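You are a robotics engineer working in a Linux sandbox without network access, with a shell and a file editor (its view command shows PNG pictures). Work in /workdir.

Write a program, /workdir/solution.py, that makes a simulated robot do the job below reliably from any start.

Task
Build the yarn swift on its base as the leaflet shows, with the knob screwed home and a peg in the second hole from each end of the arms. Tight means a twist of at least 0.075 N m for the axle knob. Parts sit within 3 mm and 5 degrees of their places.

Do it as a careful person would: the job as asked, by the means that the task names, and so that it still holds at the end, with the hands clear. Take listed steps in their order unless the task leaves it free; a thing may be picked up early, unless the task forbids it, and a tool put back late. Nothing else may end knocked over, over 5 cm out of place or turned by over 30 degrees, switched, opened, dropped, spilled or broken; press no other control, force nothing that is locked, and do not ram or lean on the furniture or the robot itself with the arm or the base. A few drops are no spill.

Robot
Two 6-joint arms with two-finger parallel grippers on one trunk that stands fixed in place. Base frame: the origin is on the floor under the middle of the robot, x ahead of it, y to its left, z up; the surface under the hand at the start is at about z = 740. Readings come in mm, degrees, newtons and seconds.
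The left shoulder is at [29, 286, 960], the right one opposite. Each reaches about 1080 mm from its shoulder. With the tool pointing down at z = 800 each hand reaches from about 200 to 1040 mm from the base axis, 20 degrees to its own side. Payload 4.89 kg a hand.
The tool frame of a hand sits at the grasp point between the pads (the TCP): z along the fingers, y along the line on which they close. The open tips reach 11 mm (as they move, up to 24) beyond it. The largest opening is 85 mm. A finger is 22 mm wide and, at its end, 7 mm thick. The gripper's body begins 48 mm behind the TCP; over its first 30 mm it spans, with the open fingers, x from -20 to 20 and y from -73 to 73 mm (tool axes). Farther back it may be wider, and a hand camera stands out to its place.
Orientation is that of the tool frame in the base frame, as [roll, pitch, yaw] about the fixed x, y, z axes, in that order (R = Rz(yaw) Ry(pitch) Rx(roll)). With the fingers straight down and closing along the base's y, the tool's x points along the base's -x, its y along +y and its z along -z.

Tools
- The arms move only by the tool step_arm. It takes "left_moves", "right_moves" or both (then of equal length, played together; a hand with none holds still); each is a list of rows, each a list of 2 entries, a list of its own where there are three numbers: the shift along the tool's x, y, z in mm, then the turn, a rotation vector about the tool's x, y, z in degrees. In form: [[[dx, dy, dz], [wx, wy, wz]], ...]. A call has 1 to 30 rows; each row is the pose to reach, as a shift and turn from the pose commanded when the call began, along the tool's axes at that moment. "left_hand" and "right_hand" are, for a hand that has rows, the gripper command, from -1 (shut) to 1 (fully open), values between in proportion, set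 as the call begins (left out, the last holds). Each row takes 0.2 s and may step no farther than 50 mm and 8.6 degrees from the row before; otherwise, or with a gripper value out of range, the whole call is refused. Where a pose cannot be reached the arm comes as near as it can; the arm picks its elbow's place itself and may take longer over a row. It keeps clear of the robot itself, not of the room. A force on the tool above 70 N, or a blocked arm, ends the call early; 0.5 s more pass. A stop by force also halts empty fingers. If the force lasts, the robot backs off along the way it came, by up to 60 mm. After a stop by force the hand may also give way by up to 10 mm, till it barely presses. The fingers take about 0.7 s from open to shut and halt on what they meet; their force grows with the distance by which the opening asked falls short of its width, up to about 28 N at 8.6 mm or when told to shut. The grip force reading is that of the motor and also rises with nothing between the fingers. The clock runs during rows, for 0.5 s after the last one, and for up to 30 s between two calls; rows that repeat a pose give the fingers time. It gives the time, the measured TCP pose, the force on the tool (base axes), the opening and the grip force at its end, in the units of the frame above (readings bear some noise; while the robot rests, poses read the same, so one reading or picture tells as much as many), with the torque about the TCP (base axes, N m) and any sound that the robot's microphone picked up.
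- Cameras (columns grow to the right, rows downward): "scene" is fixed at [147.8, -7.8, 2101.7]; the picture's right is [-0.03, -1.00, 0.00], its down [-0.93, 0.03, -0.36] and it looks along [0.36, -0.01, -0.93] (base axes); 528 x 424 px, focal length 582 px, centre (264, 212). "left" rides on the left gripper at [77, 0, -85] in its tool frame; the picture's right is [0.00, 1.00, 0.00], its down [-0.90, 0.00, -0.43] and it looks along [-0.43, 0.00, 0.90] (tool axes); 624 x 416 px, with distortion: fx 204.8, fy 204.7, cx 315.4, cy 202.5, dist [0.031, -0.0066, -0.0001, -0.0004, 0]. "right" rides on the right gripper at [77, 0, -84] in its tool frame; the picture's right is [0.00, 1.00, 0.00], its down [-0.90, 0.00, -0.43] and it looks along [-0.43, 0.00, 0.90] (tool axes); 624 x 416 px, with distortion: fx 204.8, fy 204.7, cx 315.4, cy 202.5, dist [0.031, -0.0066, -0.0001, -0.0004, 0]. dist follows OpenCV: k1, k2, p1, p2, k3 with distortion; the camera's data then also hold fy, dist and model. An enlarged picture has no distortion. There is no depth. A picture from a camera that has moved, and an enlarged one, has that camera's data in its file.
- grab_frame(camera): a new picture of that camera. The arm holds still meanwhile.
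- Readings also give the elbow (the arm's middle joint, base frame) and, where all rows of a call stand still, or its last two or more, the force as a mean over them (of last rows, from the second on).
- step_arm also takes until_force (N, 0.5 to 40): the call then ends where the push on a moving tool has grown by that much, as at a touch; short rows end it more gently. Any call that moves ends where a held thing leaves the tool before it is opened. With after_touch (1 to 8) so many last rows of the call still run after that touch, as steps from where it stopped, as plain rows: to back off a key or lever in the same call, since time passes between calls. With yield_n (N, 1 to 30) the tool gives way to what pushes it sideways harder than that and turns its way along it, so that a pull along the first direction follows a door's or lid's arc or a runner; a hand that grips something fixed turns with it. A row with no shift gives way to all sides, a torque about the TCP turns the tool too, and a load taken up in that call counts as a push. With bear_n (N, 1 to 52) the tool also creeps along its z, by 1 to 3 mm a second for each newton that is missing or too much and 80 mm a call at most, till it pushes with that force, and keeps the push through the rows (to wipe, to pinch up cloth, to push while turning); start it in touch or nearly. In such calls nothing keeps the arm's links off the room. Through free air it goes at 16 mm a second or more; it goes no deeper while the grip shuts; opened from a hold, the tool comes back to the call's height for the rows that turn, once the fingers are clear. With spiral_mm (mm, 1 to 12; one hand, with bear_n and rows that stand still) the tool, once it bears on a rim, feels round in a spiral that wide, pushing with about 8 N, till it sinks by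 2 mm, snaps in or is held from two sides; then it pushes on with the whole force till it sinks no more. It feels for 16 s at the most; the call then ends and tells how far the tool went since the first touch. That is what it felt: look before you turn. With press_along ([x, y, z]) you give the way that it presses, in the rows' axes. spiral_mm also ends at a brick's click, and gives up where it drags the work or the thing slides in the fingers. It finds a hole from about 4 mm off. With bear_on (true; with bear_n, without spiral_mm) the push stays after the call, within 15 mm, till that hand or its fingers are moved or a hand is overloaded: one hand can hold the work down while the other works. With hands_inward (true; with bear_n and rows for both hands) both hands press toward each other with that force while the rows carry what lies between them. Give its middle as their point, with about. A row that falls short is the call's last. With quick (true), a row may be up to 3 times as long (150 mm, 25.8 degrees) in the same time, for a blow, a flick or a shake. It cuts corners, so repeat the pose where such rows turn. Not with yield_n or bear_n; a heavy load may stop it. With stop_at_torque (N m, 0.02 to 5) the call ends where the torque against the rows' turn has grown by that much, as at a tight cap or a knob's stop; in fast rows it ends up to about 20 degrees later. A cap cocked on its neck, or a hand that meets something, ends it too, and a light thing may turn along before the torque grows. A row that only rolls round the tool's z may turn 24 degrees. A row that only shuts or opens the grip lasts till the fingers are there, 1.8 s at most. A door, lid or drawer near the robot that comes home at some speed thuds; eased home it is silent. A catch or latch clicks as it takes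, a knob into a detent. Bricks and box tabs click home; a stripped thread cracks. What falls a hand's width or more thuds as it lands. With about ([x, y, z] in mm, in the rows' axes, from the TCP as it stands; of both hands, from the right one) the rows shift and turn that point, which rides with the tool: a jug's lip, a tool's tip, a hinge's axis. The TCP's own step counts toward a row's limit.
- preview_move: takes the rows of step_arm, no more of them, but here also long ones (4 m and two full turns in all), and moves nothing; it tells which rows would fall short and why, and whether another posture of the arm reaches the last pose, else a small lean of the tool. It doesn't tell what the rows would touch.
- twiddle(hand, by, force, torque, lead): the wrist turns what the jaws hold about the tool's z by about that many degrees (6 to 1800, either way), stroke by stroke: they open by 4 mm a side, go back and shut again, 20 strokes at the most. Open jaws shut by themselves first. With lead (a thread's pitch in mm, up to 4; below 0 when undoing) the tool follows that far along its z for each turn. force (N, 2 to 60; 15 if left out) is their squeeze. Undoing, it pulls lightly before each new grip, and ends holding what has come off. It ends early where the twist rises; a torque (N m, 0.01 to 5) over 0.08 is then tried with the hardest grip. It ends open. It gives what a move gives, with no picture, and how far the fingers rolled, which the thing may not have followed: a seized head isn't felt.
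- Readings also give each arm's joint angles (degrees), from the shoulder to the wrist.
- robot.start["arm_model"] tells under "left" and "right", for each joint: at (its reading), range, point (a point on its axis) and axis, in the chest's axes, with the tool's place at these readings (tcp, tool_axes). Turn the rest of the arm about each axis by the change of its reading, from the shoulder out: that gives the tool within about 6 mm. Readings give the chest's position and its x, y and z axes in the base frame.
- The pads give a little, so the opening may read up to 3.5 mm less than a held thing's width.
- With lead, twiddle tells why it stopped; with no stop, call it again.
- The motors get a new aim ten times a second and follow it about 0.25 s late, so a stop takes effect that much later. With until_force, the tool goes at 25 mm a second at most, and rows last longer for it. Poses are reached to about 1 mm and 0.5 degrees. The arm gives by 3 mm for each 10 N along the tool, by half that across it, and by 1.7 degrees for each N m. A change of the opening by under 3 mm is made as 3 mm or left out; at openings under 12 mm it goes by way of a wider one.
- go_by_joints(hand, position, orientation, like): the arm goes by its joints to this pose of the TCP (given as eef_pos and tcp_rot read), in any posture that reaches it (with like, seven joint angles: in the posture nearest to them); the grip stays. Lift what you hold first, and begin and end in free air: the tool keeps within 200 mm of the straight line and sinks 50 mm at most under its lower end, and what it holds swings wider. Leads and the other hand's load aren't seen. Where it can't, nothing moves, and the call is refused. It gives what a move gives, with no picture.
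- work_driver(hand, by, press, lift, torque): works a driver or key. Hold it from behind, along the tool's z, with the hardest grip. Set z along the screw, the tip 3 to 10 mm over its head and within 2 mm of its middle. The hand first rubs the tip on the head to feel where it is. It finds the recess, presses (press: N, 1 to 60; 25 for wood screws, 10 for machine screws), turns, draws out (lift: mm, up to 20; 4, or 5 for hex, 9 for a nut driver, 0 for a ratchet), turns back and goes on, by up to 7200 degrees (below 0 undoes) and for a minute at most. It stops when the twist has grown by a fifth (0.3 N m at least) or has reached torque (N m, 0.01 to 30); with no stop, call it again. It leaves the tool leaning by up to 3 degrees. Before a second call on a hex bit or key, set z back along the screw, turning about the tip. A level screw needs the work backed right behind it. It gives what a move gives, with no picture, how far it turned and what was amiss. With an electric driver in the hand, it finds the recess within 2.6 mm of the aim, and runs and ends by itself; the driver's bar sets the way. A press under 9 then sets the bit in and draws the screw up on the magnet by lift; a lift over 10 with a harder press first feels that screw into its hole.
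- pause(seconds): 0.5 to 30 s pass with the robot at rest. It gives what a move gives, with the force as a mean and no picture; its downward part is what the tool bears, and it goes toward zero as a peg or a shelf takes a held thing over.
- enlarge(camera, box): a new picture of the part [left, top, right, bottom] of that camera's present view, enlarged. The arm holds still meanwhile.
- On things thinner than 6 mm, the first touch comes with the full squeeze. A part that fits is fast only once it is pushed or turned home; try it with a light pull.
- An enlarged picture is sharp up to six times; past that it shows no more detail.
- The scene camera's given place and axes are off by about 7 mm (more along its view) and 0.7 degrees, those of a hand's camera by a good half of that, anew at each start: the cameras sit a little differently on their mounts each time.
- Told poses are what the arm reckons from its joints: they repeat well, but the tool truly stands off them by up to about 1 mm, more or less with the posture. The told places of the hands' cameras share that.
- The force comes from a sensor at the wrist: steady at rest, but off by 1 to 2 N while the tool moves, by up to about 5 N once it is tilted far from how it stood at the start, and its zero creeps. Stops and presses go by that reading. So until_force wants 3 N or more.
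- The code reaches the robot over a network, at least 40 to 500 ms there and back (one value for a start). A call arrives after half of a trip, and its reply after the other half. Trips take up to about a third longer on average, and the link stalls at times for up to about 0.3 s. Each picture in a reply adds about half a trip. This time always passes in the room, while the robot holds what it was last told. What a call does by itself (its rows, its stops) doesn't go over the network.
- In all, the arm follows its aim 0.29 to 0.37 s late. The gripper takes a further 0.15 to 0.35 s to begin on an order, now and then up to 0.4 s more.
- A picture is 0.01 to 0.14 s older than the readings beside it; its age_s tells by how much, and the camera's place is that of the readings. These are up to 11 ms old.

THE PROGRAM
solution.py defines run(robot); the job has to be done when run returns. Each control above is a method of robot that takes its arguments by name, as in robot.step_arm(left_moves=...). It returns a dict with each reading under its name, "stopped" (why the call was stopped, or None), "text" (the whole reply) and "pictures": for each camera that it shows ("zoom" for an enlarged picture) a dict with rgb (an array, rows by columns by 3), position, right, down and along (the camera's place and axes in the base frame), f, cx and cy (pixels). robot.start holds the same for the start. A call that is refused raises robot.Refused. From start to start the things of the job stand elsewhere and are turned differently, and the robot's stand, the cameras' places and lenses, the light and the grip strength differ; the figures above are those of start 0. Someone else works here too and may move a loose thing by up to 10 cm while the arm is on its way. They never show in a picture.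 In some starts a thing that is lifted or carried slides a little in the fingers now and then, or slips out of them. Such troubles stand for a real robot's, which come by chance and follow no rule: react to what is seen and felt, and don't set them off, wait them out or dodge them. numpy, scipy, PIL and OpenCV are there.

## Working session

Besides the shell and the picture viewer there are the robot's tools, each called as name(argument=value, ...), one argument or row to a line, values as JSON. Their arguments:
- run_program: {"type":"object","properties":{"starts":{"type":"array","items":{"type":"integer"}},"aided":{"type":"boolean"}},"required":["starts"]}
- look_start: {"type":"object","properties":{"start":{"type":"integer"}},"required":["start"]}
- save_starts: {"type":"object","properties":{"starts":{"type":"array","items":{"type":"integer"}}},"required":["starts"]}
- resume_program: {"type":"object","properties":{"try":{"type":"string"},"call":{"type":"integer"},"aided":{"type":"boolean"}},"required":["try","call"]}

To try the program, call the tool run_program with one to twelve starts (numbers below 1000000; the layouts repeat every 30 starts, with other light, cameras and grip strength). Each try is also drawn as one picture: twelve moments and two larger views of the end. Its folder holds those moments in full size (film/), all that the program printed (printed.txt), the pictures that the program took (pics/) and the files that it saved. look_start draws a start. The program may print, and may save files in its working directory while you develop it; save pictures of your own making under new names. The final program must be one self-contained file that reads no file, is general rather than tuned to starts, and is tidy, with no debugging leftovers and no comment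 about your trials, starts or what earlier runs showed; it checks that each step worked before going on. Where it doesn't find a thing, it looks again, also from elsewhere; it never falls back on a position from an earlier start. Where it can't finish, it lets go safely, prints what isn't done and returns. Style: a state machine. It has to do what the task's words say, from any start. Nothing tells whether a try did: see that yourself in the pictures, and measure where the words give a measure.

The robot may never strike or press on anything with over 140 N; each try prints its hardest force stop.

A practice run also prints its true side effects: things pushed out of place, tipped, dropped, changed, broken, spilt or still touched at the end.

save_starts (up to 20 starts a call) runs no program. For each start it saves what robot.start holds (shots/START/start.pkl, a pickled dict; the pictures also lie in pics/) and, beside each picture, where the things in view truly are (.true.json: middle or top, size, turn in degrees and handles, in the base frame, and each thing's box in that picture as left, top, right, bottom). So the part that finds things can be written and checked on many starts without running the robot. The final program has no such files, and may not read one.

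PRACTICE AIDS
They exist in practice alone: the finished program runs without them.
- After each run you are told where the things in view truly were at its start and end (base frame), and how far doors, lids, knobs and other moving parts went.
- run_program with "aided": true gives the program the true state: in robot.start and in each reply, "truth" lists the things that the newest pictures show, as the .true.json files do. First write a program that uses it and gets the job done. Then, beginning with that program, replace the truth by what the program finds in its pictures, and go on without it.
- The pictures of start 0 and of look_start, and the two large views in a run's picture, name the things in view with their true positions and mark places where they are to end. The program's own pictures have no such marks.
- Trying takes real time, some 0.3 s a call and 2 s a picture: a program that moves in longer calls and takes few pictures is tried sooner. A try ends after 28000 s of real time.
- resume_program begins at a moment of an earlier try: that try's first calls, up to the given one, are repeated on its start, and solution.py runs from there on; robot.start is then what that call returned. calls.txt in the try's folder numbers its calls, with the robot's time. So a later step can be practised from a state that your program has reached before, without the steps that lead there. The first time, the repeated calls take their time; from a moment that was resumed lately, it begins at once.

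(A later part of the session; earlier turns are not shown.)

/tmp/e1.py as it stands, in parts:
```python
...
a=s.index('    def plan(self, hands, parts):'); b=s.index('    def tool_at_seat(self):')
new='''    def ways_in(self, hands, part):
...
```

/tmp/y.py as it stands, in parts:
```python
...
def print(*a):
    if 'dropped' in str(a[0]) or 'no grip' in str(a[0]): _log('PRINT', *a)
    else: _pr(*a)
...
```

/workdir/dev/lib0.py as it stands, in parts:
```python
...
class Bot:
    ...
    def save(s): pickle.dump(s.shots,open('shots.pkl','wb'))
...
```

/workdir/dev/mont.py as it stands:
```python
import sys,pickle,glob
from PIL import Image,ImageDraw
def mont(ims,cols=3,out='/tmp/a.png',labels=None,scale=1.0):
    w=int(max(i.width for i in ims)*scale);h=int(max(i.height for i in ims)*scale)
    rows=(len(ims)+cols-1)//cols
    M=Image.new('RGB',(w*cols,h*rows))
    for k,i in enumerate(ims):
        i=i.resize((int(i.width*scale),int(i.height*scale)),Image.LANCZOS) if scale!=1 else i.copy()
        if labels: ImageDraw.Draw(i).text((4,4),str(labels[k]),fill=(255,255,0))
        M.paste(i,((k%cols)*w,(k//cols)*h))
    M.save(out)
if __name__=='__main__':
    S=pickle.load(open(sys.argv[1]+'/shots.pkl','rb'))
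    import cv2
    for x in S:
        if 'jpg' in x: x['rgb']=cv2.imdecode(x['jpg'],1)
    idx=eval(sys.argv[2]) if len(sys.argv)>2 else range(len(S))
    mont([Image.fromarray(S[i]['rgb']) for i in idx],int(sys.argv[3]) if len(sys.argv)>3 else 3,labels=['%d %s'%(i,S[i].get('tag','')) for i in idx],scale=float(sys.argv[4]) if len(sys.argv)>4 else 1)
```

View /workdir/runs/034_start283/film.png

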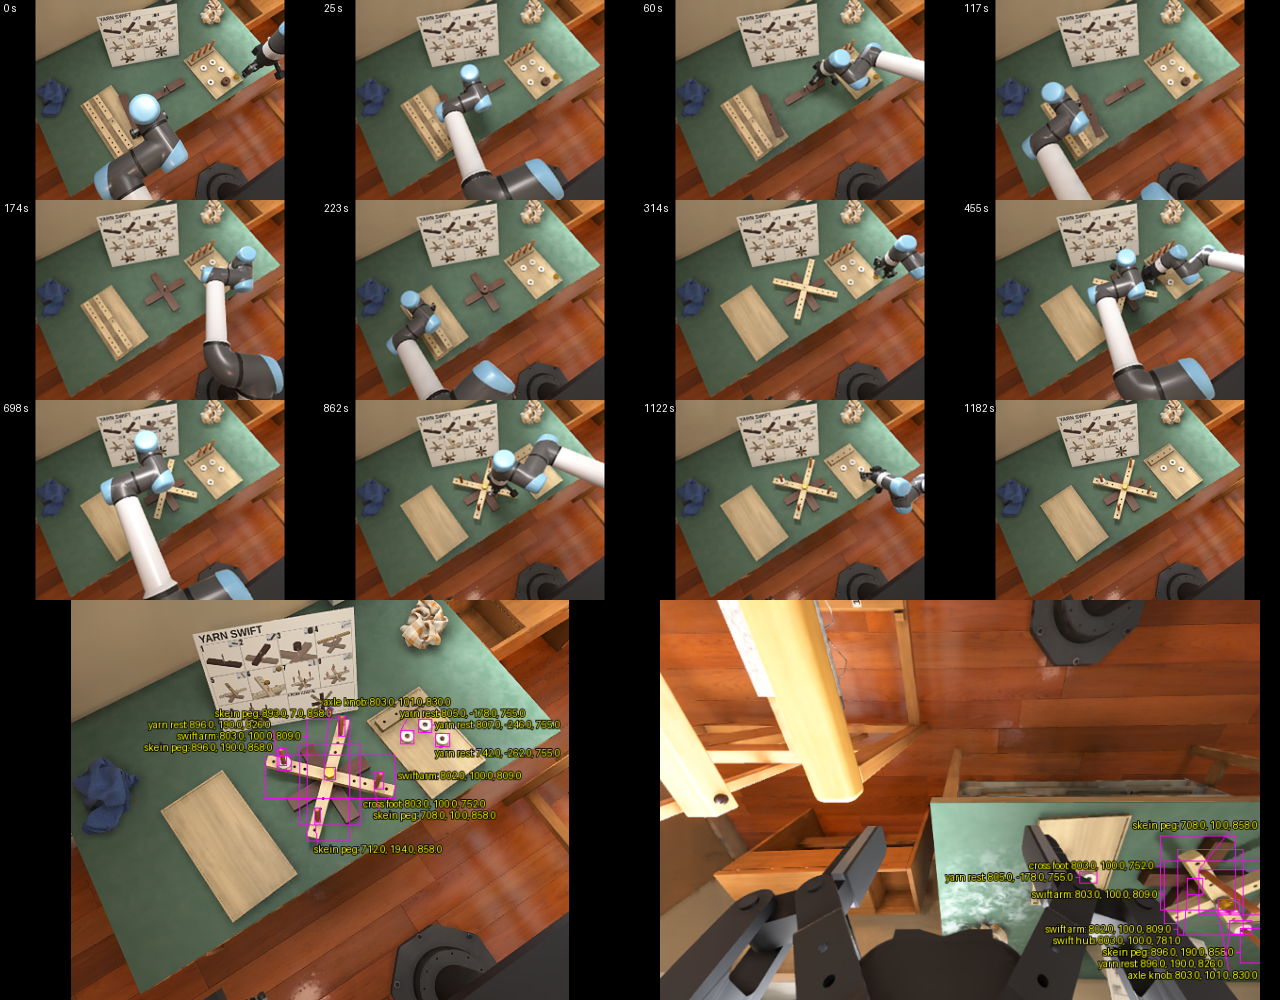

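```bash
cd /workdir; sed -n 1,400p src/f_job.py
```

```text
# ---------------------------------------------------------------- the job

STEPS = ([("cross foot", "foot"), ("hub", "hub"), ("lower arm", "arm"), ("upper arm", "arm"), ("knob", "knob")]
         + [(f"peg {n}", "peg") for n in range(1, 5)] + [(f"yarn rest {n}", "rest") for n in range(1, 5)])
FOOT, HUB, LOWER_ARM, UPPER_ARM, KNOB, FIRST_PEG, FIRST_REST, DONE = 0, 1, 2, 3, 4, 5, 9, 13
ARM_ANGLE = 45.0
PEG_HOLE = ARM_HOLES[-2]
KNOB_TWIST, KNOB_PITCH, KNOB_TRAVEL = 0.12, 1.25, 9.0
HOLD_DOWN = 12.0
MOST_ROUNDS = 24
SEEN, CLEARLY_SEEN = 0.42, 0.54
GUIDE_SPREAD = {"base": [3, 3, 1.5, 0.2, 0.2, 2], "arm": [3, 3, 1.5, 0.7, 0.7, 2], "peg": [3, 3, 1, 1.5, 1.5, 1]}


class Job:
    """The state machine. Each state is a method that returns the next one."""

    def __init__(self, robot):
        self.robot = robot
        self.hands = [Hand(robot, "left"), Hand(robot, "right")]
        self.hand = self.hands[0]
        self.world = World()
        self.helper = self.base = self.part = self.grip = self.tool = self.swivel = self.shove = None
        self.built, self.holes = {}, []
        self.surveyed = self.stocked = self.relay = False
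        self.rounds = collections.Counter()

    def run(self):
        """Whatever goes wrong in a state leads to recover, and too many rounds in a step to give_up."""
        state = self.survey
        while state:
            self.rounds[self.step, state.__name__] += 1
            if self.rounds[self.step, state.__name__] > MOST_ROUNDS and state != self.give_up:
                state = self.give_up
            try:
                state = state()
            except Exception as trouble:
                print(f"{self.step_name}: {trouble}")
                state = self.recover if state != self.give_up else None

    @property
    def step(self):
        return next(step for step in range(DONE + 1) if step not in self.built)

    @property
    def step_name(self):
        return STEPS[self.step][0] if self.step < DONE else "last look"

    # ------------------------------------------------------------ moving and looking

    @property
    def other_hand(self):
        return self.hands[self.hand is self.hands[0]]

    def use(self, hand):
        if hand is not self.hand:
            self.travel(self.hand.home)
            self.hand = hand

    def dismiss_helper(self):
        helper, self.helper = self.helper, None
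        if helper:
            helper.aim = helper.pose
            helper.let_go()
            self.travel(helper.home, hand=helper)

    def nearest_hand(self, point):
        return min(self.hands, key=lambda hand: norm(point - hand.shoulder))

    def travel(self, goal, opening=None, hand=None):
        """Takes a hand, usually the working one, to the goal, as high over the things on the way as is needed."""
        hand = hand or self.hand
        start = hand.aim
        best = (-np.inf, None)
        for height in np.arange(min(start.p[2], goal.p[2], 1139), 1140, 15):
            way = hand.way(*(pose.moved(max(height - pose.p[2], 0) * Z) for pose in (start, goal)))
            way = [hand.within_reach(pose) for pose in way] if best[1] else way
            room = min(self.world.room(hand, pose, opening or 0) for pose in way)
            if room > best[0]:
                best = (room, way)
            if room > 14:
                break
        if best[0] < 2:
            raise NoWay("there is no free way for the hand")
        way = best[1]
        rise = [way[0]] * 2 if way[0].p[2] > start.p[2] + 1 else []
        sink = [way[-1]] * 2 if way[-1].p[2] > goal.p[2] + 1 else []
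        hand.move([*rise, *way[1:-1], *sink, goal], opening=opening)

    def touch(self, hand, tool):
        """Sets the shut finger tips down on what lies under them with the tool at about that pose."""
        self.travel(tool.moved(25 * Z), 0, hand)
        hand.set_opening(0)
        if not hand.follow([tool.moved(-12 * Z)], 1.5, until_force=4):
            raise Trouble("the finger tips feel nothing")

    def view_from(self, point, distance, asides=(-16, 16), rolls=(0, 45, -45, 90, -90, 135, -135), leans=(0, 18, 36), subject=None):
        """Poses with a view of the point that the working hand can take; of a subject, the bars hide as little as may be."""
        hand = self.hand
        now = hand.posture(hand.aim)[1]
        most, best = -1.0, []
        for farther, lean, roll in itertools.product((0, 50, 110, 180), leans, sorted(rolls, key=lambda r: abs(r - now))):
            poses = [hand.viewpoint(point, distance + farther, lean, roll, aside) for aside in asides]
            if most < 0.7 and all(hand.reaches(pose, 12) and self.world.room(hand, pose) > 20 for pose in poses):
                share = np.mean([self.world.in_sight(subject, pose(hand.eye.p)) if subject else 1 for pose in poses])
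                if share > most + 0.05:
                    most, best = share, poses
        return sorted(best, key=lambda pose: norm(pose.p - hand.aim.p))

    def look(self, poses, points):
        views = []
        for pose in poses:
            self.travel(pose)
            views.append(self.hand.photo(points))
        if not views:
            raise NoWay("there is no place to look from")
        return views

    def look_at(self, thing):
        skin = thing.skin - thing.pose.p
        poses = self.view_from(thing.pose.p, 165 + 0.3 * norm(np.ptp(skin, axis=0)), subject=thing)
        return self.look(poses, thing.pose.p + 1.15 * skin)

    def look_around(self, place, points=None):
        """Two views from high over a place, of the table round it or enlarged to the points."""
        place = place * FLAT + (self.world.table + 20) * Z
        corners = place + np.array([[x, y, 0] for x in (-210, 210) for y in (-210, 210)])
        return self.look(self.view_from(place, 350, (-12, 12), rolls=(0,)), corners if points is None else points)

    def refit(self, thing, views, spread=None, reach=4.0, guesses=(), least=SEEN):
        """Measures a thing anew in the views, within a spread if it is known how it rests. Tells whether it is there."""
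        others = self.world.near(thing.pose.p, thing, self.hand.load)
        fits = [fit_thing(views, thing.kind, guess, reach, others) if spread is None else
                fit_pose(views, thing.shape, guess, spread, reach, others) for guess in guesses or [thing.pose]]
        fit = max(fits, key=lambda fit: fit.score * (fit.points > 20))
        if fit.score < least or fit.points <= 20:
            return False
        axle = self.base.pose.p
        angle = bearing(fit.pose.p - axle) - bearing(thing.pose.p - axle) if thing.kind == "peg" else fit.pose.yaw - thing.pose.yaw
        shift = self.about_axle(angle).moved((fit.pose.p - axle) * (thing is self.base))
        for rider in self.riders(thing):
            rider.pose = shift @ rider.pose
        thing.pose = fit.pose
        return True

    def refit_built(self, thing, views):
        return self.refit(thing, views, GUIDE_SPREAD[thing.kind], guesses=[levelled(thing.pose)])

    @property
    def rotor(self):
        """The built parts that turn about the axle."""
        return [part for part in self.built.values() if part.kind in ("arm", "peg", "rest")]

    def riders(self, thing):
        """The built parts that move when the thing does."""
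        if thing is self.base:
            return list(self.built.values())
        return self.rotor if thing in self.rotor and thing.kind != "rest" else []

    def about_axle(self, angle):
        return Pose(self.base.pose.p, turn(Z, angle)) @ Pose(-self.base.pose.p)

    def find_again(self, thing, views, period, within):
        """Measures a built bar that may have turned, and moved within so far; of headings that look alike it keeps the nearest."""
        found = [Pose(guess.p if norm(guess.p - thing.pose.p) < within else thing.pose.p,
                      turn(Z, wrap(guess.yaw - thing.pose.yaw, period)) @ levelled(thing.pose).R)
                 for guess in guesses(views[0], thing.kind, [(UPRIGHT, 180)], thing.skin[:, 2].min(), 3)]
        found += [self.about_axle(angle) @ levelled(thing.pose) for angle in (0, -6, 6, -12, 12, -18, 18)]
        spread = np.array(GUIDE_SPREAD[thing.kind]) * [2, 2, 1, 1, 1, 1]
        return self.refit(thing, views, spread, 6, found) and self.refit_built(thing, views)

    def measure_hold(self):
        """Measures where the load sits in the fingers; it may have slid."""
        hand, shape = self.hand, self.hand.load.shape
        near = shape.skin[np.linalg.norm(hand.hold(shape.skin), axis=1) < 125]
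        view = hand.photo((hand.pose @ hand.hold)(1.25 * near))
        view.blockers.pop()
        pads = hand.pose @ Pose((finger_reach(hand.opening) - 10) * Z)
        believed = hand.pose @ hand.hold
        steady = fit_pose([view], shape, believed, [0.4, 1, 0.5, 0.4, 0.4, 0.4], 2.0, frame=pads)
        sideways, spread = (0, -7, 7), [5, 1.5, 5, 1, 8, 1]
        if hand.load.kind == "peg":
            # Its outline hardly tells how far a peg is from the camera, so it keeps its place across the pads.
            pads, sideways, spread = Pose(pads.p, believed.R), (0,), [0.4, 1, 6, 1, 8, 1]
            pads.R = swing(hand.pose.axis, -believed.axis) @ hand.pose.R
        slides = [pads @ Pose([x, 0, z], turn(Y, pitch)) for x in sideways for z in (0, -5, 5, 10) for pitch in (0, -7, 7)]
        slid = max((fit_pose([view], shape, slide @ pads.inv() @ believed, spread, 4.0, frame=slide) for slide in slides),
                   key=lambda fit: fit.score)
        doubt = 0.025 + 0.004 * norm(slid.pose(believed.local(pads.p)) - pads.p)
        fit = slid if slid.score > steady.score + doubt else steady
        if fit.score < SEEN:
            raise Trouble("the part is not seen where it should be in the fingers")
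        hand.hold = hand.pose.inv() @ fit.pose

    # ------------------------------------------------------------ where the parts go

    def seat(self, step):
        """The pose in which the part of a step ends, the thing that guides it there, and how far it slides on that."""
        base = Pose(self.base.pose(70 * Z) * FLAT + (self.world.table + 12) * Z, turn(Z, self.base.pose.yaw))
        if step >= FIRST_REST:
            peg = self.built[step - 4]
            return Pose(peg.pose(-32 * Z) * FLAT + base(74 * Z) * Z, peg.pose.R), peg, 95
        if step >= FIRST_PEG:
            arm, x = self.holes[step - FIRST_PEG]
            return Pose(arm.pose(x * X) * FLAT + base(106 * Z) * Z), arm, 17
        if step == UPPER_ARM:
            return Pose(base(57 * Z), turn(Z, self.built[LOWER_ARM].pose.yaw + 90) @ OVERTURNED), self.base, 33
        height, yaw, slide = {FOOT: (0, 90, 92), HUB: (29.5, 0, 68), LOWER_ARM: (57, ARM_ANGLE, 33), KNOB: (78, 0, 12)}[step]
        return base @ Pose(height * Z, turn(Z, yaw)), self.base, slide

    def trust_seats(self):
        """Puts the built parts on their seats, which are known better than views tell them."""
        for step, part in sorted(self.built.items()):
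            part.pose = Pose(self.seat(step)[0].p, (part.pose if part.kind == "peg" else levelled(part.pose)).R)

    def loose(self, *kinds):
        return [thing for thing in self.world.things if thing.kind in kinds and thing not in self.built.values()]

    def candidates(self):
        """The loose parts that fit the present step; one that has fallen in among the swift goes first."""
        parts = self.loose(STEPS[self.step][1])
        return [part for part in parts if np.linalg.norm((part.skin - self.base.pose.p) * FLAT, axis=1).min() < 150] or parts

    def neighbours(self, part):
        """The loose parts within a finger's reach of a part, nearest first."""
        return sorted((other for other in self.loose(*GRIPS) if overlap(part, other) > -22), key=lambda other: -overlap(part, other))

    def forget(self, parts):
        self.world.things = [thing for thing in self.world.things if thing not in parts]

    def ways_in(self, hands, part):
        """The ways to set a part in the present step's seat, as (cost, hand, grip), best first."""
        seat, _, slide = self.seat(self.step)
        poses, grips = equivalents(part.kind, seat), GRIPS[part.kind][:1] if part.kind == "knob" else GRIPS[part.kind]
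        ways = [(grip.cost + self.world.stand(hand, poses, grip, part, slide + 22, margin=9, play=0.3)[0], hand, grip)
                for hand in hands for grip in grips]
        return sorted((way for way in ways if way[0] < np.inf), key=lambda way: way[0])

    def plan(self, hands, parts):
        """The best (hand, part, grip) to take one of the parts straight to the present step's seat, or None."""
        least, best = np.inf, None
        for (cost, hand, grip), part in itertools.product(self.ways_in(hands, parts[0]), parts):
            cost += norm(part.pose.p - hand.shoulder) / 300
            if cost < least:
                cost += self.world.pick(hand, grip, part)[0]
                if cost < least:
                    least, best = cost, (hand, part, grip)
        return best

    def wrong_face(self, part, tool):
        """Whether a bar is held by another face than the one that ends on top; tool is in the bar's frame."""
        return part.kind in BARS and tool.axis[2] * (-1 if self.step == UPPER_ARM else 1) > -0.5

    def plan_relay(self, hands, part):
        """A (hand, part, grip) to take a part to the other hand, or to a spot from which it is easier to go on, or None."""
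        options = [(grip.cost + self.world.pick(hand, grip, part)[0], hand, grip) for hand in hands for grip in GRIPS[part.kind]]
        options.sort(key=lambda option: option[0])
        for (cost, hand, grip), spots in zip(options, itertools.tee(self.relay_spots(part), 8)):
            if cost < np.inf and (self.wrong_face(part, grip.tool) or self.tool_at_spot(hand, part, grip, spots, 14)):
                return hand, part, grip
        return None

    def relay_spots(self, part):
        """Free spots from which a hand can take the part to its seat; then those from which one can set it upright."""
        kind, near = part.kind, (self.seat(self.step)[0].p + part.pose.p) / 2
        ready = LYING if kind == "peg" else OVERTURNED if self.step == UPPER_ARM else UPRIGHT
        lies = [(ready, [way[1:] for way in self.ways_in(self.hands, part)])]
        if kind not in (*BARS, "peg"):
            lies.append((LYING, [(hand, grip) for hand in self.hands for grip in GRIPS[kind] if grip.from_top]))
        for lie, ways in lies:
            spots = (spot for spot in self.world.free_spots(part, lie, near) if norm(spot.p - part.pose.p) > 20)
            for spot in itertools.islice(spots, 80 if ways else 0):
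                if any(self.world.stand(hand, equivalents(kind, spot), grip, part, margin=18, play=2.2)[1] for hand, grip in ways):
                    yield spot

    def tool_at_spot(self, hand, part, grip, spots, margin):
        """A pose of the tool that lays the part down on one of the spots, or None. Held from its top, only a peg is laid flat."""
        tools = (self.world.stand(hand, equivalents(part.kind, spot), grip, part, 120, margin, margin / 9)[1] for spot in spots
                 if abs(spot.axis[2]) > 0.5 or part.kind == "peg" or not grip.from_top)
        return next(filter(None, tools), None)

    def tool_at_seat(self):
        """Where the tool is when the load, as it is held, is seated; close to the pose chosen before, if there is one."""
        hand = self.hand
        seat, _, slide = self.seat(self.step)
        poses = equivalents(self.part.kind, seat)
        if self.tool is None:
            centred = Grip(hand.hold.moved(-hand.hold.p * Y).inv(), self.grip.width)
            return self.world.stand(hand, poses, centred, self.part, slide + 20, margin=3, play=-1.2)[1]
        return min((pose @ hand.hold.inv() for pose in poses), key=lambda tool: norm(turn_of(tool.R @ self.tool.R.T)))

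    # ------------------------------------------------------------ states: taking stock

    def survey(self):
        """Finds the base and the leaflet behind it, and calibrates both cameras on the base."""
        left, right = self.hands
        self.use(left)
        self.travel(right.home, Hand.OPEN, right)
        self.find_base()
        behind = self.base.pose.p + 220 * X
        self.world.find_leaflet(self.look_around(behind - 70 * X, behind + [[-90, -330, 0], [90, 330, 0]]), behind)
        self.use(right)
        if not self.calibrate(self.base):
            raise Trouble("the second camera does not see the base")
        self.surveyed = True
        return self.take_stock

    def take_stock(self):
        """Looks over the table on either side of the base for the loose parts, as if none were known."""
        view_sets = []
        for hand in reversed(self.hands):
            self.use(hand)
            view_sets.append(self.look_around(self.base.pose.p + 320 * hand.side * Y))
        self.forget(self.loose(*GRIPS))
        self.world.take_stock(view_sets)
        self.stocked = True
        return self.choose

    def find_base(self):
        for x, y in ((700, 0), (600, 0), (820, 0), (700, 250), (700, -200)):
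            views = self.look(self.view_from(np.array([x, y, TABLE]), 380, (0,), rolls=(0,)), None)
            fits = [fit_pose(views, SHAPES["base"], guess, [8, 8, 8, 1, 1, 4], 6)
                    for guess in guesses(views[0], "base", USUAL_LIES["base"], TABLE, 3)]
            for fit in sorted(fits, key=lambda fit: -fit.score)[:2]:
                self.base = Thing("base", fit.pose)
                self.world.things = [self.base]
                if fit.score > 0.35 and self.calibrate(self.base):
                    return
        raise Trouble("the base is not found")

    def calibrate(self, base):
        """Fits the working hand's camera mount, and with it the base, to views from several sides, far and near.
        The height of the base, which views tell badly, is felt."""
        hand, middle = self.hand, base.pose(20 * Z)
        end = min((-80 * X + 12 * Z, 80 * X + 12 * Z), key=lambda point: norm(base.pose(point) - hand.shoulder))
        stations = ((middle, 270, (-80, -50), (0, 18, 36)), (middle, 400, (0,), (0, 18)), (middle, 270, (80, 50), (0, 18, 36)),
                    (middle, 270, (0,), (30, 42)), (base.pose(end), 165, (0,), (0, 18)))
        views = self.look([pose for point, distance, rolls, leans in stations
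                           for pose in self.view_from(point, distance, (0,), rolls, leans)], base.skin)
        for reach in (14, 7):
            hand.mount.p, hand.mount.R = np.zeros(3), np.eye(3)
            fit = fit_pose(views, base.shape, base.pose, [12, 12, 3, 0.3, 0.3, 5], reach, calibrate=True)
            if fit.score > 0.52 and len(views) > 2:
                break
        else:
            return False
        base.pose = fit.pose
        self.touch(hand, hand.rolled(base.pose(end) + finger_reach(0) * Z, -Z, 0))
        self.world.table = hand.pose.p[2] - finger_reach(0) - 24
        hand.move([hand.aim.moved(30 * Z)], 10)
        felt = Pose(base.pose.p * FLAT + (self.world.table + 12) * Z, base.pose.R)
        base.pose = fit_pose(views, base.shape, felt, [12, 12, 0.01, 0.3, 0.3, 5], 7, calibrate=True).pose
        hand.cast = colour_cast(views, "base", base.pose)
        return True

    def measure_swift(self):
        """Measures the swift anew from above: it may have been moved, and the arms turned. Tells whether it is seen.
        Once there are arms, the top one tells where the axle is, since they may hide the base.
        Their joint has some play, so each keeps the heading that is measured of it."""
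        views = self.look_around(self.base.pose.p)
        arms = [self.built[step] for step in (UPPER_ARM, LOWER_ARM) if step in self.built]
        if not arms:
            return self.find_again(self.base, views, 90 if self.built else 180, np.inf)
        if self.find_again(arms[0], views, 180 / len(arms), 120):
            shift = (arms[0].pose.p - self.base.pose.p) * FLAT
            for thing in {self.base, *self.built.values()} - {arms[0]}:
                thing.pose = thing.pose.moved(shift * (norm(shift) > 3))
        self.find_again(self.base, views, 90, 0)
        found = [(arm, arm.pose) for arm in arms if self.find_again(arm, views, 180 / len(arms), 0)]
        for arm, pose in found:
            arm.pose = pose
        return len(found) == len(arms)

    def remeasure(self):
        if not self.measure_swift():
            raise Trouble("the swift is not seen as it was built")
        if self.hand.load:
            return self.align
        return self.review if self.step == DONE else self.choose

    def search(self):
        """Looks for a missing part, first where it was last known to be, then all over the table."""
        kind = self.world.missing()[0]
        last = (self.part or self.base).pose.p
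        if self.rotor:
            self.measure_swift()
        places = [self.base.pose.p + [x, y, 0] for x in (30, -150) for y in (0, -280, 280, -540, 540)]
        for place in [last, *sorted(places, key=lambda place: norm(place - last))]:
            self.use(self.nearest_hand(place))
            for thing in self.world.suspects(self.look_around(place), kind)[:4]:
                if self.borne_out(thing, place):
                    self.world.things.append(thing)
                    return self.choose
        self.rounds[self.step, "not found"] += 1
        return self.take_stock if self.rounds[self.step, "not found"] < 3 else self.give_up

    def borne_out(self, thing, place):
        """Whether what the wide views from over a place suggest also shows in enlarged views, and then from close by."""
```

```bash
cd /workdir; sed -n 401,900p src/f_job.py
```

```text
        def shows_in(views):
            return self.refit(thing, views, guesses=tipped(thing), least=CLEARLY_SEEN) and self.world.allows(thing)

        try:
            return shows_in(self.look_around(place, thing.pose(1.3 * thing.shape.skin))) and shows_in(self.look_at(thing))
        except NoWay:
            return False

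    # ------------------------------------------------------------ states: fetching a part

    def choose(self):
        """Picks the part and the hand for the next step."""
        if self.step == DONE:
            return self.remeasure
        self.trust_seats()
        if not self.stocked:
            return self.take_stock
        if self.world.missing():
            return self.search
        if self.step >= FIRST_PEG and not self.holes:
            self.holes = sorted(((self.built[n], x) for n in (LOWER_ARM, UPPER_ARM) for x in (-PEG_HOLE, PEG_HOLE)),
                                key=lambda hole: -norm(hole[0].pose(hole[1] * X) - self.hands[1].shoulder))
        parts = self.candidates()
        plan = self.plan(self.hands, parts)
        for part in parts:
            if plan is None and not part.inspected:
                plan = (self.nearest_hand(part.pose.p), part, None)
        for part in parts:
            plan = plan or self.plan_relay(self.hands, part)
        if plan is None:
            return self.free_part(parts)
        hand, self.part, self.grip = plan
        self.use(hand)
        return self.inspect

    def free_part(self, parts):
        """The state that makes room round one of the parts: it turns the arms off it, or pushes it or a neighbour away."""
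        swivels = (15, -15, 30, -30, 45, -45) if self.rotor else ()
        for self.part, self.swivel in itertools.product(parts, swivels):
            with self.arms_turned():
                if self.plan(self.hands, [self.part]) or self.plan_relay(self.hands, self.part):
                    return self.turn_arms
        neighbours = [other for other in self.neighbours(parts[0]) if other not in parts and other.pose.p[2] < self.world.table + 35]
        for self.part, self.swivel in itertools.product(parts + neighbours, (0, *swivels)):
            hands = sorted(self.hands, key=lambda hand: norm(self.part.pose.p - hand.shoulder))
            with self.arms_turned():
                self.shove = self.world.push(hands, self.part, self.loose(*GRIPS))
            if self.shove:
                return self.turn_arms if self.swivel else self.push
        return self.rethink

    def rethink(self):
        """No hand gets at a part. Things are measured anew, and at last the trays are left to touch, before it is given up."""
        print(f"{self.step_name}: no hand gets at the part")
        tries = self.rounds[self.step, "rethink"]
        for part in self.loose(*GRIPS):
            part.inspected = False
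        self.stocked = tries != 2
        if tries == 3:
            self.forget(self.loose(*TRAY_LOADS))
        return self.remeasure if tries < 5 else self.give_up

    def push(self):
        """Pushes out a part that the fingers cannot get round. It and the parts that it meets are then looked for."""
        hand, tool, start, shift, after = self.shove
        self.world.pushed_from.append(start)
        self.use(hand)
        self.travel(tool.moved(45 * Z), 0)
        hand.set_opening(0)
        if not hand.follow([tool, tool], 5, until_force=5):
            hand.follow([tool.moved(shift)], 3, until_force=12)
        hand.move([hand.aim.moved(45 * Z)], 10)
        self.forget([self.part, *self.neighbours(after)])
        return self.search

    def inspect(self):
        """Measures the part from close by and settles on the grip."""
        part = self.part
        views = self.look_at(part)
        if not self.refit(part, views, guesses=tipped(part)):
            self.forget([part])
            return self.search
        part.inspected = True
        if part.kind == "knob" and norm((part.pose.p - self.base.pose.p)[:2]) < 4:
            return self.reach_knob
        plan = self.plan([self.hand], [part])
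        self.relay = plan is None and self.plan(self.hands, self.candidates()) is None
        if self.relay:
            plan = self.plan_relay([self.hand], part)
        if plan is None:
            return self.choose
        self.grip = plan[2]
        return self.grasp

    def enclose(self, tool, opening):
        """Brings the open fingers round the part, after a last look. Tells whether it was still there."""
        hand, part, before = self.hand, self.part, self.part.pose
        self.travel(tool.moved(-45 * tool.axis), opening)
        if self.world.in_sight(part, hand.pose(hand.eye.p)) > 0.3:
            if not self.refit(part, [hand.photo(part.skin)], [3, 3, 0.3, 0.3, 0.3, 2], 3.0) or norm(part.pose.p - before.p) > 2.5:
                return False
        tool = tool.moved((part.pose(before.local(tool.p)) - tool.p) * FLAT)
        if hand.follow([tool.moved(-35 * tool.axis), tool, tool], 5, until_force=7):
            self.stocked = False
            raise Trouble("the fingers met something on the way down")
        return True

    def grasp(self):
        """Takes the part and lifts it."""
        hand, part, grip = self.hand, self.part, self.grip
        _, tool, opening, way_out = self.world.pick(hand, grip, part)
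        if not self.enclose(tool, opening):
            return self.inspect
        hand.take(part, grip.width)
        on_guide = norm((part.pose.p - self.seat(self.step)[0].p)[:2]) < 5
        if way_out.any():
            hand.move([hand.aim.moved(DRAW_HEIGHT * Z + share * way_out) for share in (0, 0, 1)], 6)
        hand.move([hand.aim.moved((self.seat(self.step)[2] + 15 if on_guide else 50) * Z)], 10)
        self.measure_hold()
        if self.wrong_face(part, grip.tool):
            return self.hand_over
        return self.set_down if self.relay else self.align

    def hand_over(self):
        """Passes a bar to the other hand, which takes it by the next face round: a quarter turn toward its right side up."""
        giver, taker, part = self.hand, self.other_hand, self.part
        held, top = giver.hold.inv(), -1 if self.step == UPPER_ARM else 1
        place = self.base.pose.p - 90 * X + 190 * Z
        options = []
        for grip, end in itertools.product(GRIPS[part.kind], (UPRIGHT, turn(Z, 180))):
            tool = Pose(R=end) @ grip.tool
            if abs(tool.axis[0]) < 0.1 and abs(tool.axis @ held.axis) < 0.3 and abs(tool.p[0] - held.p[0]) > 78:
                lie = swing((tool.axis + held.axis) * [0, 1, 1], -Z)
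                for pose in (Pose(place, turn(Z, yaw) @ lie) for yaw in range(0, 360, 15)):
                    stances = ((giver, pose @ held), (taker, pose @ tool))
                    if all(hand.reaches(stance, 25) and stance.axis[1] * hand.side < -0.45 for hand, stance in stances):
                        strain = sum((hand.posture(stance)[1] / 160) ** 2 for hand, stance in stances)
                        options.append((9 * top * tool.axis[2] + grip.cost + strain, pose, Grip(tool, grip.width)))
        if not options:
            raise Trouble("the hands cannot meet")
        _, pose, grip = min(options, key=lambda option: option[0])
        self.travel(pose @ held)
        self.measure_hold()
        part.pose, self.helper = giver.pose @ giver.hold, taker
        tool = part.pose @ grip.tool
        self.travel(tool.moved(-70 * tool.axis), grip.width + 26, taker)
        if taker.follow([tool, tool], 6, until_force=8):
            raise Trouble("the other hand does not get round the part")
        taker.take(part, grip.width)
        self.hand, self.helper, self.grip = taker, giver, grip
        self.dismiss_helper()
        self.measure_hold()
        return self.hand_over if self.wrong_face(part, grip.tool) else self.align

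    def set_down(self):
        """Lays the load on a free spot, to take it again."""
        hand, part = self.hand, self.part
        tool = self.tool_at_spot(hand, part, Grip(hand.hold.inv(), self.grip.width), self.relay_spots(part), 4)
        if tool is None:
            spot = next(self.world.free_spots(part, levelled(hand.pose @ hand.hold).R, hand.pose.p), None)
            if spot is None:
                raise NoWay("there is no room to lay the part down")
            tool = spot @ hand.hold.inv()
        self.travel(tool.moved(25 * Z))
        self.lower_load()
        return self.choose

    def lower_load(self):
        """Lowers the load until it touches something, and lets go of it."""
        hand, part = self.hand, self.part
        drop = (hand.pose @ hand.hold)(part.shape.skin)[:, 2].min() - self.world.table
        hand.follow([hand.aim.moved(-(drop + 8) * Z)], 4, until_force=4)
        part.pose, part.inspected = hand.pose @ hand.hold, False
        hand.let_go()

    # ------------------------------------------------------------ states: setting a part in

    def side_view(self, over, side, points):
        """A pose a little to one side of the given one from which the points are not hidden by the loaded hand."""
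        hand, right = self.hand, unit(over.R[:, 1] * FLAT)
        shifts = [side * far * right + back * np.cross(right, -Z) for far in (20, 45, 70) for back in (0, 35, -30, 60)]
        poses = [over.moved(shift) for shift in shifts if hand.reaches(over.moved(shift), 3)]
        poses.sort(key=lambda pose: norm(pose.p - over.p - side * 45 * right) / 200 - hand.sees(pose, points))
        return next((pose for pose in poses if self.world.room(hand, pose) > 8), over)

    def align(self):
        """Measures the guide from both sides of the load, then holds the load just over it."""
        hand = self.hand
        self.trust_seats()
        self.tool = None
        self.tool = self.tool_at_seat()
        if self.tool is None:
            return self.set_down
        seat, guide, slide = self.seat(self.step)
        over = self.tool.moved((slide + 20) * Z)
        cover = guide.skin[np.linalg.norm(guide.skin - seat.p, axis=1) < (170 if guide is self.base else 105)]
        sides = [self.side_view(over, side, cover) for side in (-1, 1)]
        views = self.look(sorted(sides, key=lambda pose: norm(pose.p - hand.aim.p)), cover)
        guides = [guide] + [self.built[LOWER_ARM]] if self.step == UPPER_ARM else [guide]
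        if not all(self.refit_built(thing, views) for thing in guides):
            return self.remeasure
        self.travel(self.tool_at_seat().moved((slide + 15) * Z))
        self.measure_hold()
        self.tool = self.tool_at_seat()
        seat = self.seat(self.step)[0]
        hand.settle_at(self.tool.moved((slide + 4) * seat.axis * np.sign(seat.axis[2])))
        return self.insert

    def insert(self):
        """Lowers the part by touch. Where it catches, it is rubbed to and fro under a light load."""
        hand = self.hand
        seat, _, slide = self.seat(self.step)
        up = seat.axis * np.sign(seat.axis[2])
        wanted = KNOB_TRAVEL if self.step == KNOB else 0.0
        line = hand.aim.moved(-(hand.pose.p[2] - self.tool.p[2]) * up)
        rubs, lowest = 0, np.inf
        while True:
            hand.follow([line.moved((wanted - 6) * up)], 4, until_force=5)
            if hand.opening < self.grip.width - 5:
                raise Trouble("the part has left the fingers")
            short = hand.pose.p[2] - self.tool.p[2] - wanted
            rubs, lowest = 1 if short < lowest - 2 else rubs + 1, min(short, lowest)
            if short < (1.5 if rubs == 1 else 3):
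                return self.screw if self.step == KNOB else self.release
            if rubs > 3:
                raise Trouble(f"the part catches {short:.0f} mm over its seat")
            centre, stroke = line.moved((short + wanted) * up), 0.5 + 1.3 * rubs
            strokes = [centre.moved(side * stroke * heading(a + 45 * rubs)) for a in (45, 135) for side in (1, -1, 0)]
            hand.follow(strokes, stroke / 2.7, bear_n=4, press_along=(-up @ hand.aim.R).tolist())

    def reach_knob(self):
        """Brings the fingers round a knob that is already on the axle."""
        self.grip = GRIPS["knob"][0]
        _, tool, opening = self.world.stand(self.hand, equivalents("knob", levelled(self.part.pose)), self.grip, self.part, 45, 3, 0.3)
        if tool is None:
            self.use(self.nearest_hand(self.part.pose.p))
            return self.inspect
        return self.screw if self.enclose(tool, opening) else self.inspect

    def hold_down(self):
        """The other hand presses on an end of the cross, leaning away from the knob, so that the swift stays as it stands."""
        helper = self.other_hand
        ends = [(bar, bar.pose([x, 0, 12])) for bar in (self.base, self.built[FOOT]) for x in (-108, 108)]
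        for bar, end in sorted(ends, key=lambda option: norm(option[1] - helper.home.p) - norm(option[1] - self.hand.home.p))[:2]:
            tool = self.world.fingertips(helper, bar, end, [bearing(bar.pose.p - end) + yaw for yaw in (0, -15, 15, -35, 35)], -35)
            if tool:
                self.helper = helper
                self.touch(helper, tool)
                helper.follow([helper.aim] * 5, bear_n=HOLD_DOWN, bear_on=True, press_along=(-Z @ helper.aim.R).tolist())
                return

    def screw(self):
        """Turns the knob until it is tight. One that has not gone home before is first backed off."""
        hand = self.hand
        self.hold_down()
        hand.load, self.part.pose = None, self.seat(KNOB)[0]
        for by in [-360] * (self.rounds[KNOB, "check"] > 0) + [1080] * 5:
            reply = hand.read(self.robot.twiddle(hand=hand.name, by=by, force=15, torque=KNOB_TWIST, lead=KNOB_PITCH * np.sign(by)))
            hand.aim = hand.pose
            if hand.opening < 3:
                raise Trouble("the knob has left the fingers")
            if by > 0 and "torque" in (reply["stopped"] or ""):
                self.dismiss_helper()
                return self.release
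        raise Trouble("the knob does not get tight")

    def release(self):
        self.part.pose = self.seat(self.step)[0]
        self.hand.let_go()
        return self.check

    def seated(self, step, part, views):
        """Whether the views show the part in the place of the step."""
        if not self.refit(part, views):
            return False
        seat = self.seat(step)[0]
        off, lean = part.pose.p - seat.p, angle_between(part.pose.axis, seat.axis)
        if part.kind in ("hub", "rest"):
            lean = min(lean, 180 - lean)
        skew = abs(wrap(part.pose.yaw - seat.yaw, 180)) if part.kind in BARS else 0
        return norm(off[:2]) < 6 and abs(off[2]) < 2.5 and lean < 4 and skew < 10

    def check(self):
        """Looks whether the part sits where it belongs."""
        step = self.step
        if not self.seated(step, self.part, self.look_at(self.part)):
            raise Trouble("the part is not seen in its place")
        self.built[step] = self.part
        return self.remeasure if step == KNOB else self.choose

    # ------------------------------------------------------------ states: the end, and setbacks

    def review(self):
        """Turns the arms as the leaflet shows them if they have drifted, goes over the small parts and leaves the swift."""
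        self.swivel = wrap(self.base.pose.yaw + ARM_ANGLE - self.built[LOWER_ARM].pose.yaw, 180)
        if abs(self.swivel) > 1.2 and self.rounds[DONE, "turn_arms"] < 3:
            return self.turn_arms
        self.trust_seats()
        views = self.look_around(self.base.pose.p)
        for step in range(KNOB, DONE):
            part = self.built[step]
            if not self.seated(step, part, views) and not self.seated(step, part, self.look_at(part)):
                self.part = self.built.pop(step)
                raise Trouble("the part is no longer in its place")
        self.travel(self.hand.home)
        print("The yarn swift is built.")
        return None

    def turn_arms(self):
        """Takes an arm between the knob and a peg and leads it round the axle by the swivel angle."""
        arc = [self.about_axle(angle) for angle in np.linspace(0, self.swivel, 3 + int(abs(self.swivel) / 3))]
        options = [(*self.world.stand(hand, [pose], grip, arm), hand, grip, arm)
                   for hand in self.hands for arm in self.rotor if arm.kind == "arm"
                   for pose in equivalents("arm", arm.pose) for grip in GRIPS["arm"]]
        options.sort(key=lambda option: option[0] - abs(option[4].tool.p[0]) / 30 + (option[3] is not self.hand))
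        for _, tool, opening, hand, self.grip, self.part in options:
            if tool and hand.reaches(arc[-1] @ tool.moved(45 * Z), 5):
                self.use(hand)
                if self.enclose(tool, opening):
                    hand.shut(self.grip.width)
                    hand.follow([shift @ hand.aim for shift in [*arc, arc[-1]]], 4, until_force=8)
                    hand.let_go()
                    self.swivel_model(self.swivel)
                return self.remeasure
        raise Trouble("no hand can turn the arms")

    def swivel_model(self, angle):
        for part in self.rotor:
            part.pose = self.about_axle(angle) @ part.pose

    @contextlib.contextmanager
    def arms_turned(self):
        """Supposes for a while that the arms have been turned by the swivel angle."""
        self.swivel_model(self.swivel)
        yield
        self.swivel_model(-self.swivel)

    def recover(self):
        """Gets the hand clear and goes back to where the trouble can be seen."""
        hand, part = self.hand, self.part
        hand.read(self.robot.pause(seconds=1.5))
        hand.aim = hand.pose
        self.dismiss_helper()
        if hand.load and hand.opening > self.grip.width - 5:
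            seat, _, slide = self.seat(self.step)
            depth = seat.p[2] + slide + 15 - (hand.pose @ hand.hold).p[2]
            if depth > 0:
                hand.move([hand.aim.moved(depth * Z)], 6)
            again = self.hand_over if self.wrong_face(part, hand.hold.inv()) else self.align
            return again if self.rounds[self.step, "recover"] % 3 else self.set_down
        lost = hand.load
        if lost:
            lost.pose = hand.pose @ hand.hold
        if hand.pose.p[2] < self.world.table + 200:
            hand.let_go()
        hand.load = None
        if not self.surveyed:
            return self.survey
        if lost and norm((lost.pose.p - self.seat(self.step)[0].p)[:2]) < 8 and lost.kind != "knob":
            lost.pose = self.seat(self.step)[0]
            return self.check
        if lost:
            self.forget([lost])
            return self.search
        if part:
            part.inspected = False
        return self.remeasure

    def give_up(self):
        """Lays down what is held and takes the hand away."""
        print("Not done: " + (", ".join(STEPS[step][0] for step in range(DONE) if step not in self.built) or "the last look"))
        self.dismiss_helper()
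        if self.hand.load:
            try:
                self.set_down()
            except NoWay:
                self.lower_load()
        self.travel(self.hand.home, Hand.OPEN)
        return None


def run(robot):
    Job(robot).run()
```

```bash
cd /workdir; ls runs/034_start283/pics | grep png | tr '\n' ' ' | sed 's/_zoom.png//g'; echo; cat runs/034_start283/pics/609_zoom.json; echo; cat dev/replay.py; cat dev/vis.py | head -60; python - <<'E'
from PIL import Image
fs=['599','601','603','605','607','609']
M=Image.new('RGB',(1500,700))
for i,f in enumerate(fs):
    im=Image.open(f'runs/034_start283/pics/{f}_zoom.png').convert('RGB'); print(im.size)
    im.thumbnail((500,350)); M.paste(im,((i%3)*500,(i//3)*350))
M.save('/tmp/a.png')
E
```

```text
000_left.png 000_right.png 000_scene.png 004_left.png 006 009 011 014 016 025 028 032 035 038 040 043 051 054 058 060 063 065 067 073 076 078 080 088 091 093 096 098 104 107 109 111 121 123 126 128 130 136 138 140 142 153 155 157 159 161 167 169 171 173 183 186 189 191 194 199 208 210 213 218 220 222 224 247 249 251 253 256 258 260 265 267 269 271 279 281 284 286 288 290 293 298 300 302 304 311 313 317 319 321 323 325 330 332 334 336 345 347 350 352 354 360 362 364 366 373 375 377 379 381 386 389 391 393 400 402 404 406 408 413 415 418 420 429 431 435 437 439 445 447 449 451 458 460 464 466 468 470 472 474 476 478 480 482 484 486 488 490 492 494 496 499 501 503 505 507 509 511 513 515 517 519 521 523 525 527 529 531 533 536 538 540 542 544 546 548 550 552 554 556 558 560 562 564 566 568 570 573 575 577 579 581 583 585 587 589 591 593 595 597 599 601 603 605 607 609 
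{"position": [589.5, -228.1, 820.7], "right": [0.2194, 0.9756, 0.0043], "down": [0.379, -0.0893, 0.9211], "along": [0.899, -0.2004, -0.3894], "f": 922.9, "cx": 347.1, "cy": 227.0, "age_s": 0.024}
# exec after vis.py + scene.py: a Job with the world model of a picture of a run
def job_at(run,pic,layout=None):
    S=pickle.load(open(glob.glob('/workdir/runs/%s/shots.pkl'%run)[0],'rb'))
    layout=int(run.split('start')[1])%30 if layout is None else layout
    class R: start=pickle.load(open('/workdir/shots/%d/start.pkl'%layout,'rb')); Refused=KeyError
    J=Job(R); W=J.world
    W.things=[Thing(k,Pose(p,Rm)) for k,p,Rm in S[pic]['world']]
    J.base=W.of_kind('base')[0]; W.table=J.base.pose.p[2]-12; J.surveyed=True
    ax=J.base.pose.p
    def near(kind,z,r): return [t for t in W.of_kind(kind) if abs(t.pose.p[2]-z)<5 and abs(norm((t.pose.p-ax)[:2])-r)<8]
    for st,(k,z) in enumerate([('foot',752),('hub',781),('arm',809),('arm',809),('knob',830)]):
        c=[t for t in near(k,z,0) if k!='arm' or (t.pose.axis[2]>0)==(st==2)]
        if c: J.built[st]=c[0]
    if 4 in J.built:
        holes=[(J.built[n],x) for n in (2,3) for x in (-130,130)]; pegs=near('peg',858,130)
        full=[(h,p) for h in holes for p in pegs if norm((h[0].pose(h[1]*X)-p.pose.p)[:2])<8]
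        J.holes=[h for h,p in full]+[h for h in holes if h not in [h for h,p in full]]
        for n,(h,p) in enumerate(full): J.built[5+n]=p
        for n,(h,p) in enumerate(full):
            for r in near('rest',826,130):
                if norm((r.pose.p-p.pose.p)[:2])<5: J.built[9+n]=r
    for t in W.things: t.inspected=True
    return J
import sys,pickle,glob,time
sys.path.insert(0,'/workdir/dev')
from mont import mont
from PIL import Image
for f in sorted(glob.glob('/workdir/src/*.py')): exec(compile(open(f).read(),f,'exec'))
np.set_printoptions(precision=2,suppress=True,linewidth=200)
def load(run,mounts=None,only=None):
    S=pickle.load(open(glob.glob('/workdir/runs/%s*/shots.pkl'%run)[0],'rb'))
    mounts=mounts or {'left':Pose(),'right':Pose()}
    V=[]
    for i,s in enumerate(S):
        if s['hand']=='scene' or (only is not None and i not in only): V.append(None);continue
        if 'jpg' in s: s['rgb']=cv2.imdecode(s['jpg'],1)
        v=View(s,Pose(*s['pose']),s.get('opening',85),Pose(*s['mount']) if 'mount' in s else mounts[s['hand']],np.array(s.get('cast',np.zeros(2))));v.tool=Pose(*s['pose']);v.s=s;v.tag=s['tag'];v.truth=s.get('truth');v.hand=s['hand']
        V.append(v)
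    return V,mounts
def overlay(v,items,k=2,crop=None,others=()):
    im=cv2.resize(np.clip(v.rgb,0,255).astype(np.uint8),None,fx=k,fy=k,interpolation=cv2.INTER_CUBIC)
    allp=[]
    for shape,pose in items:
        s=EdgeSearch(v,shape,pose,1.5,others)
        if not len(s.points): continue
        g,w=s.misfit(pose,0.3)
        for p,ww in zip((s.pixels+0.5)*k-0.5,w):
            cv2.circle(im,(int(round(p[0]*16)),int(round(p[1]*16))),20,(0,255,0) if ww>0.4 else (255,0,0),-1,cv2.LINE_AA,4);allp.append(p)
    im=Image.fromarray(im)
    if crop is not None:
        P,w,h=crop;c=(v.project(np.array(P,float))+0.5)*k
        im=im.crop((int(c[0]-w/2),int(c[1]-h/2),int(c[0]+w/2),int(c[1]+h/2)))
    return im
def ps(p): return '%s yaw %.2f ax %s'%(p.p,p.yaw,np.degrees(p.axis[:2]))
(624, 414)
(624, 414)
(624, 414)
(624, 414)
(624, 414)
(624, 414)
```

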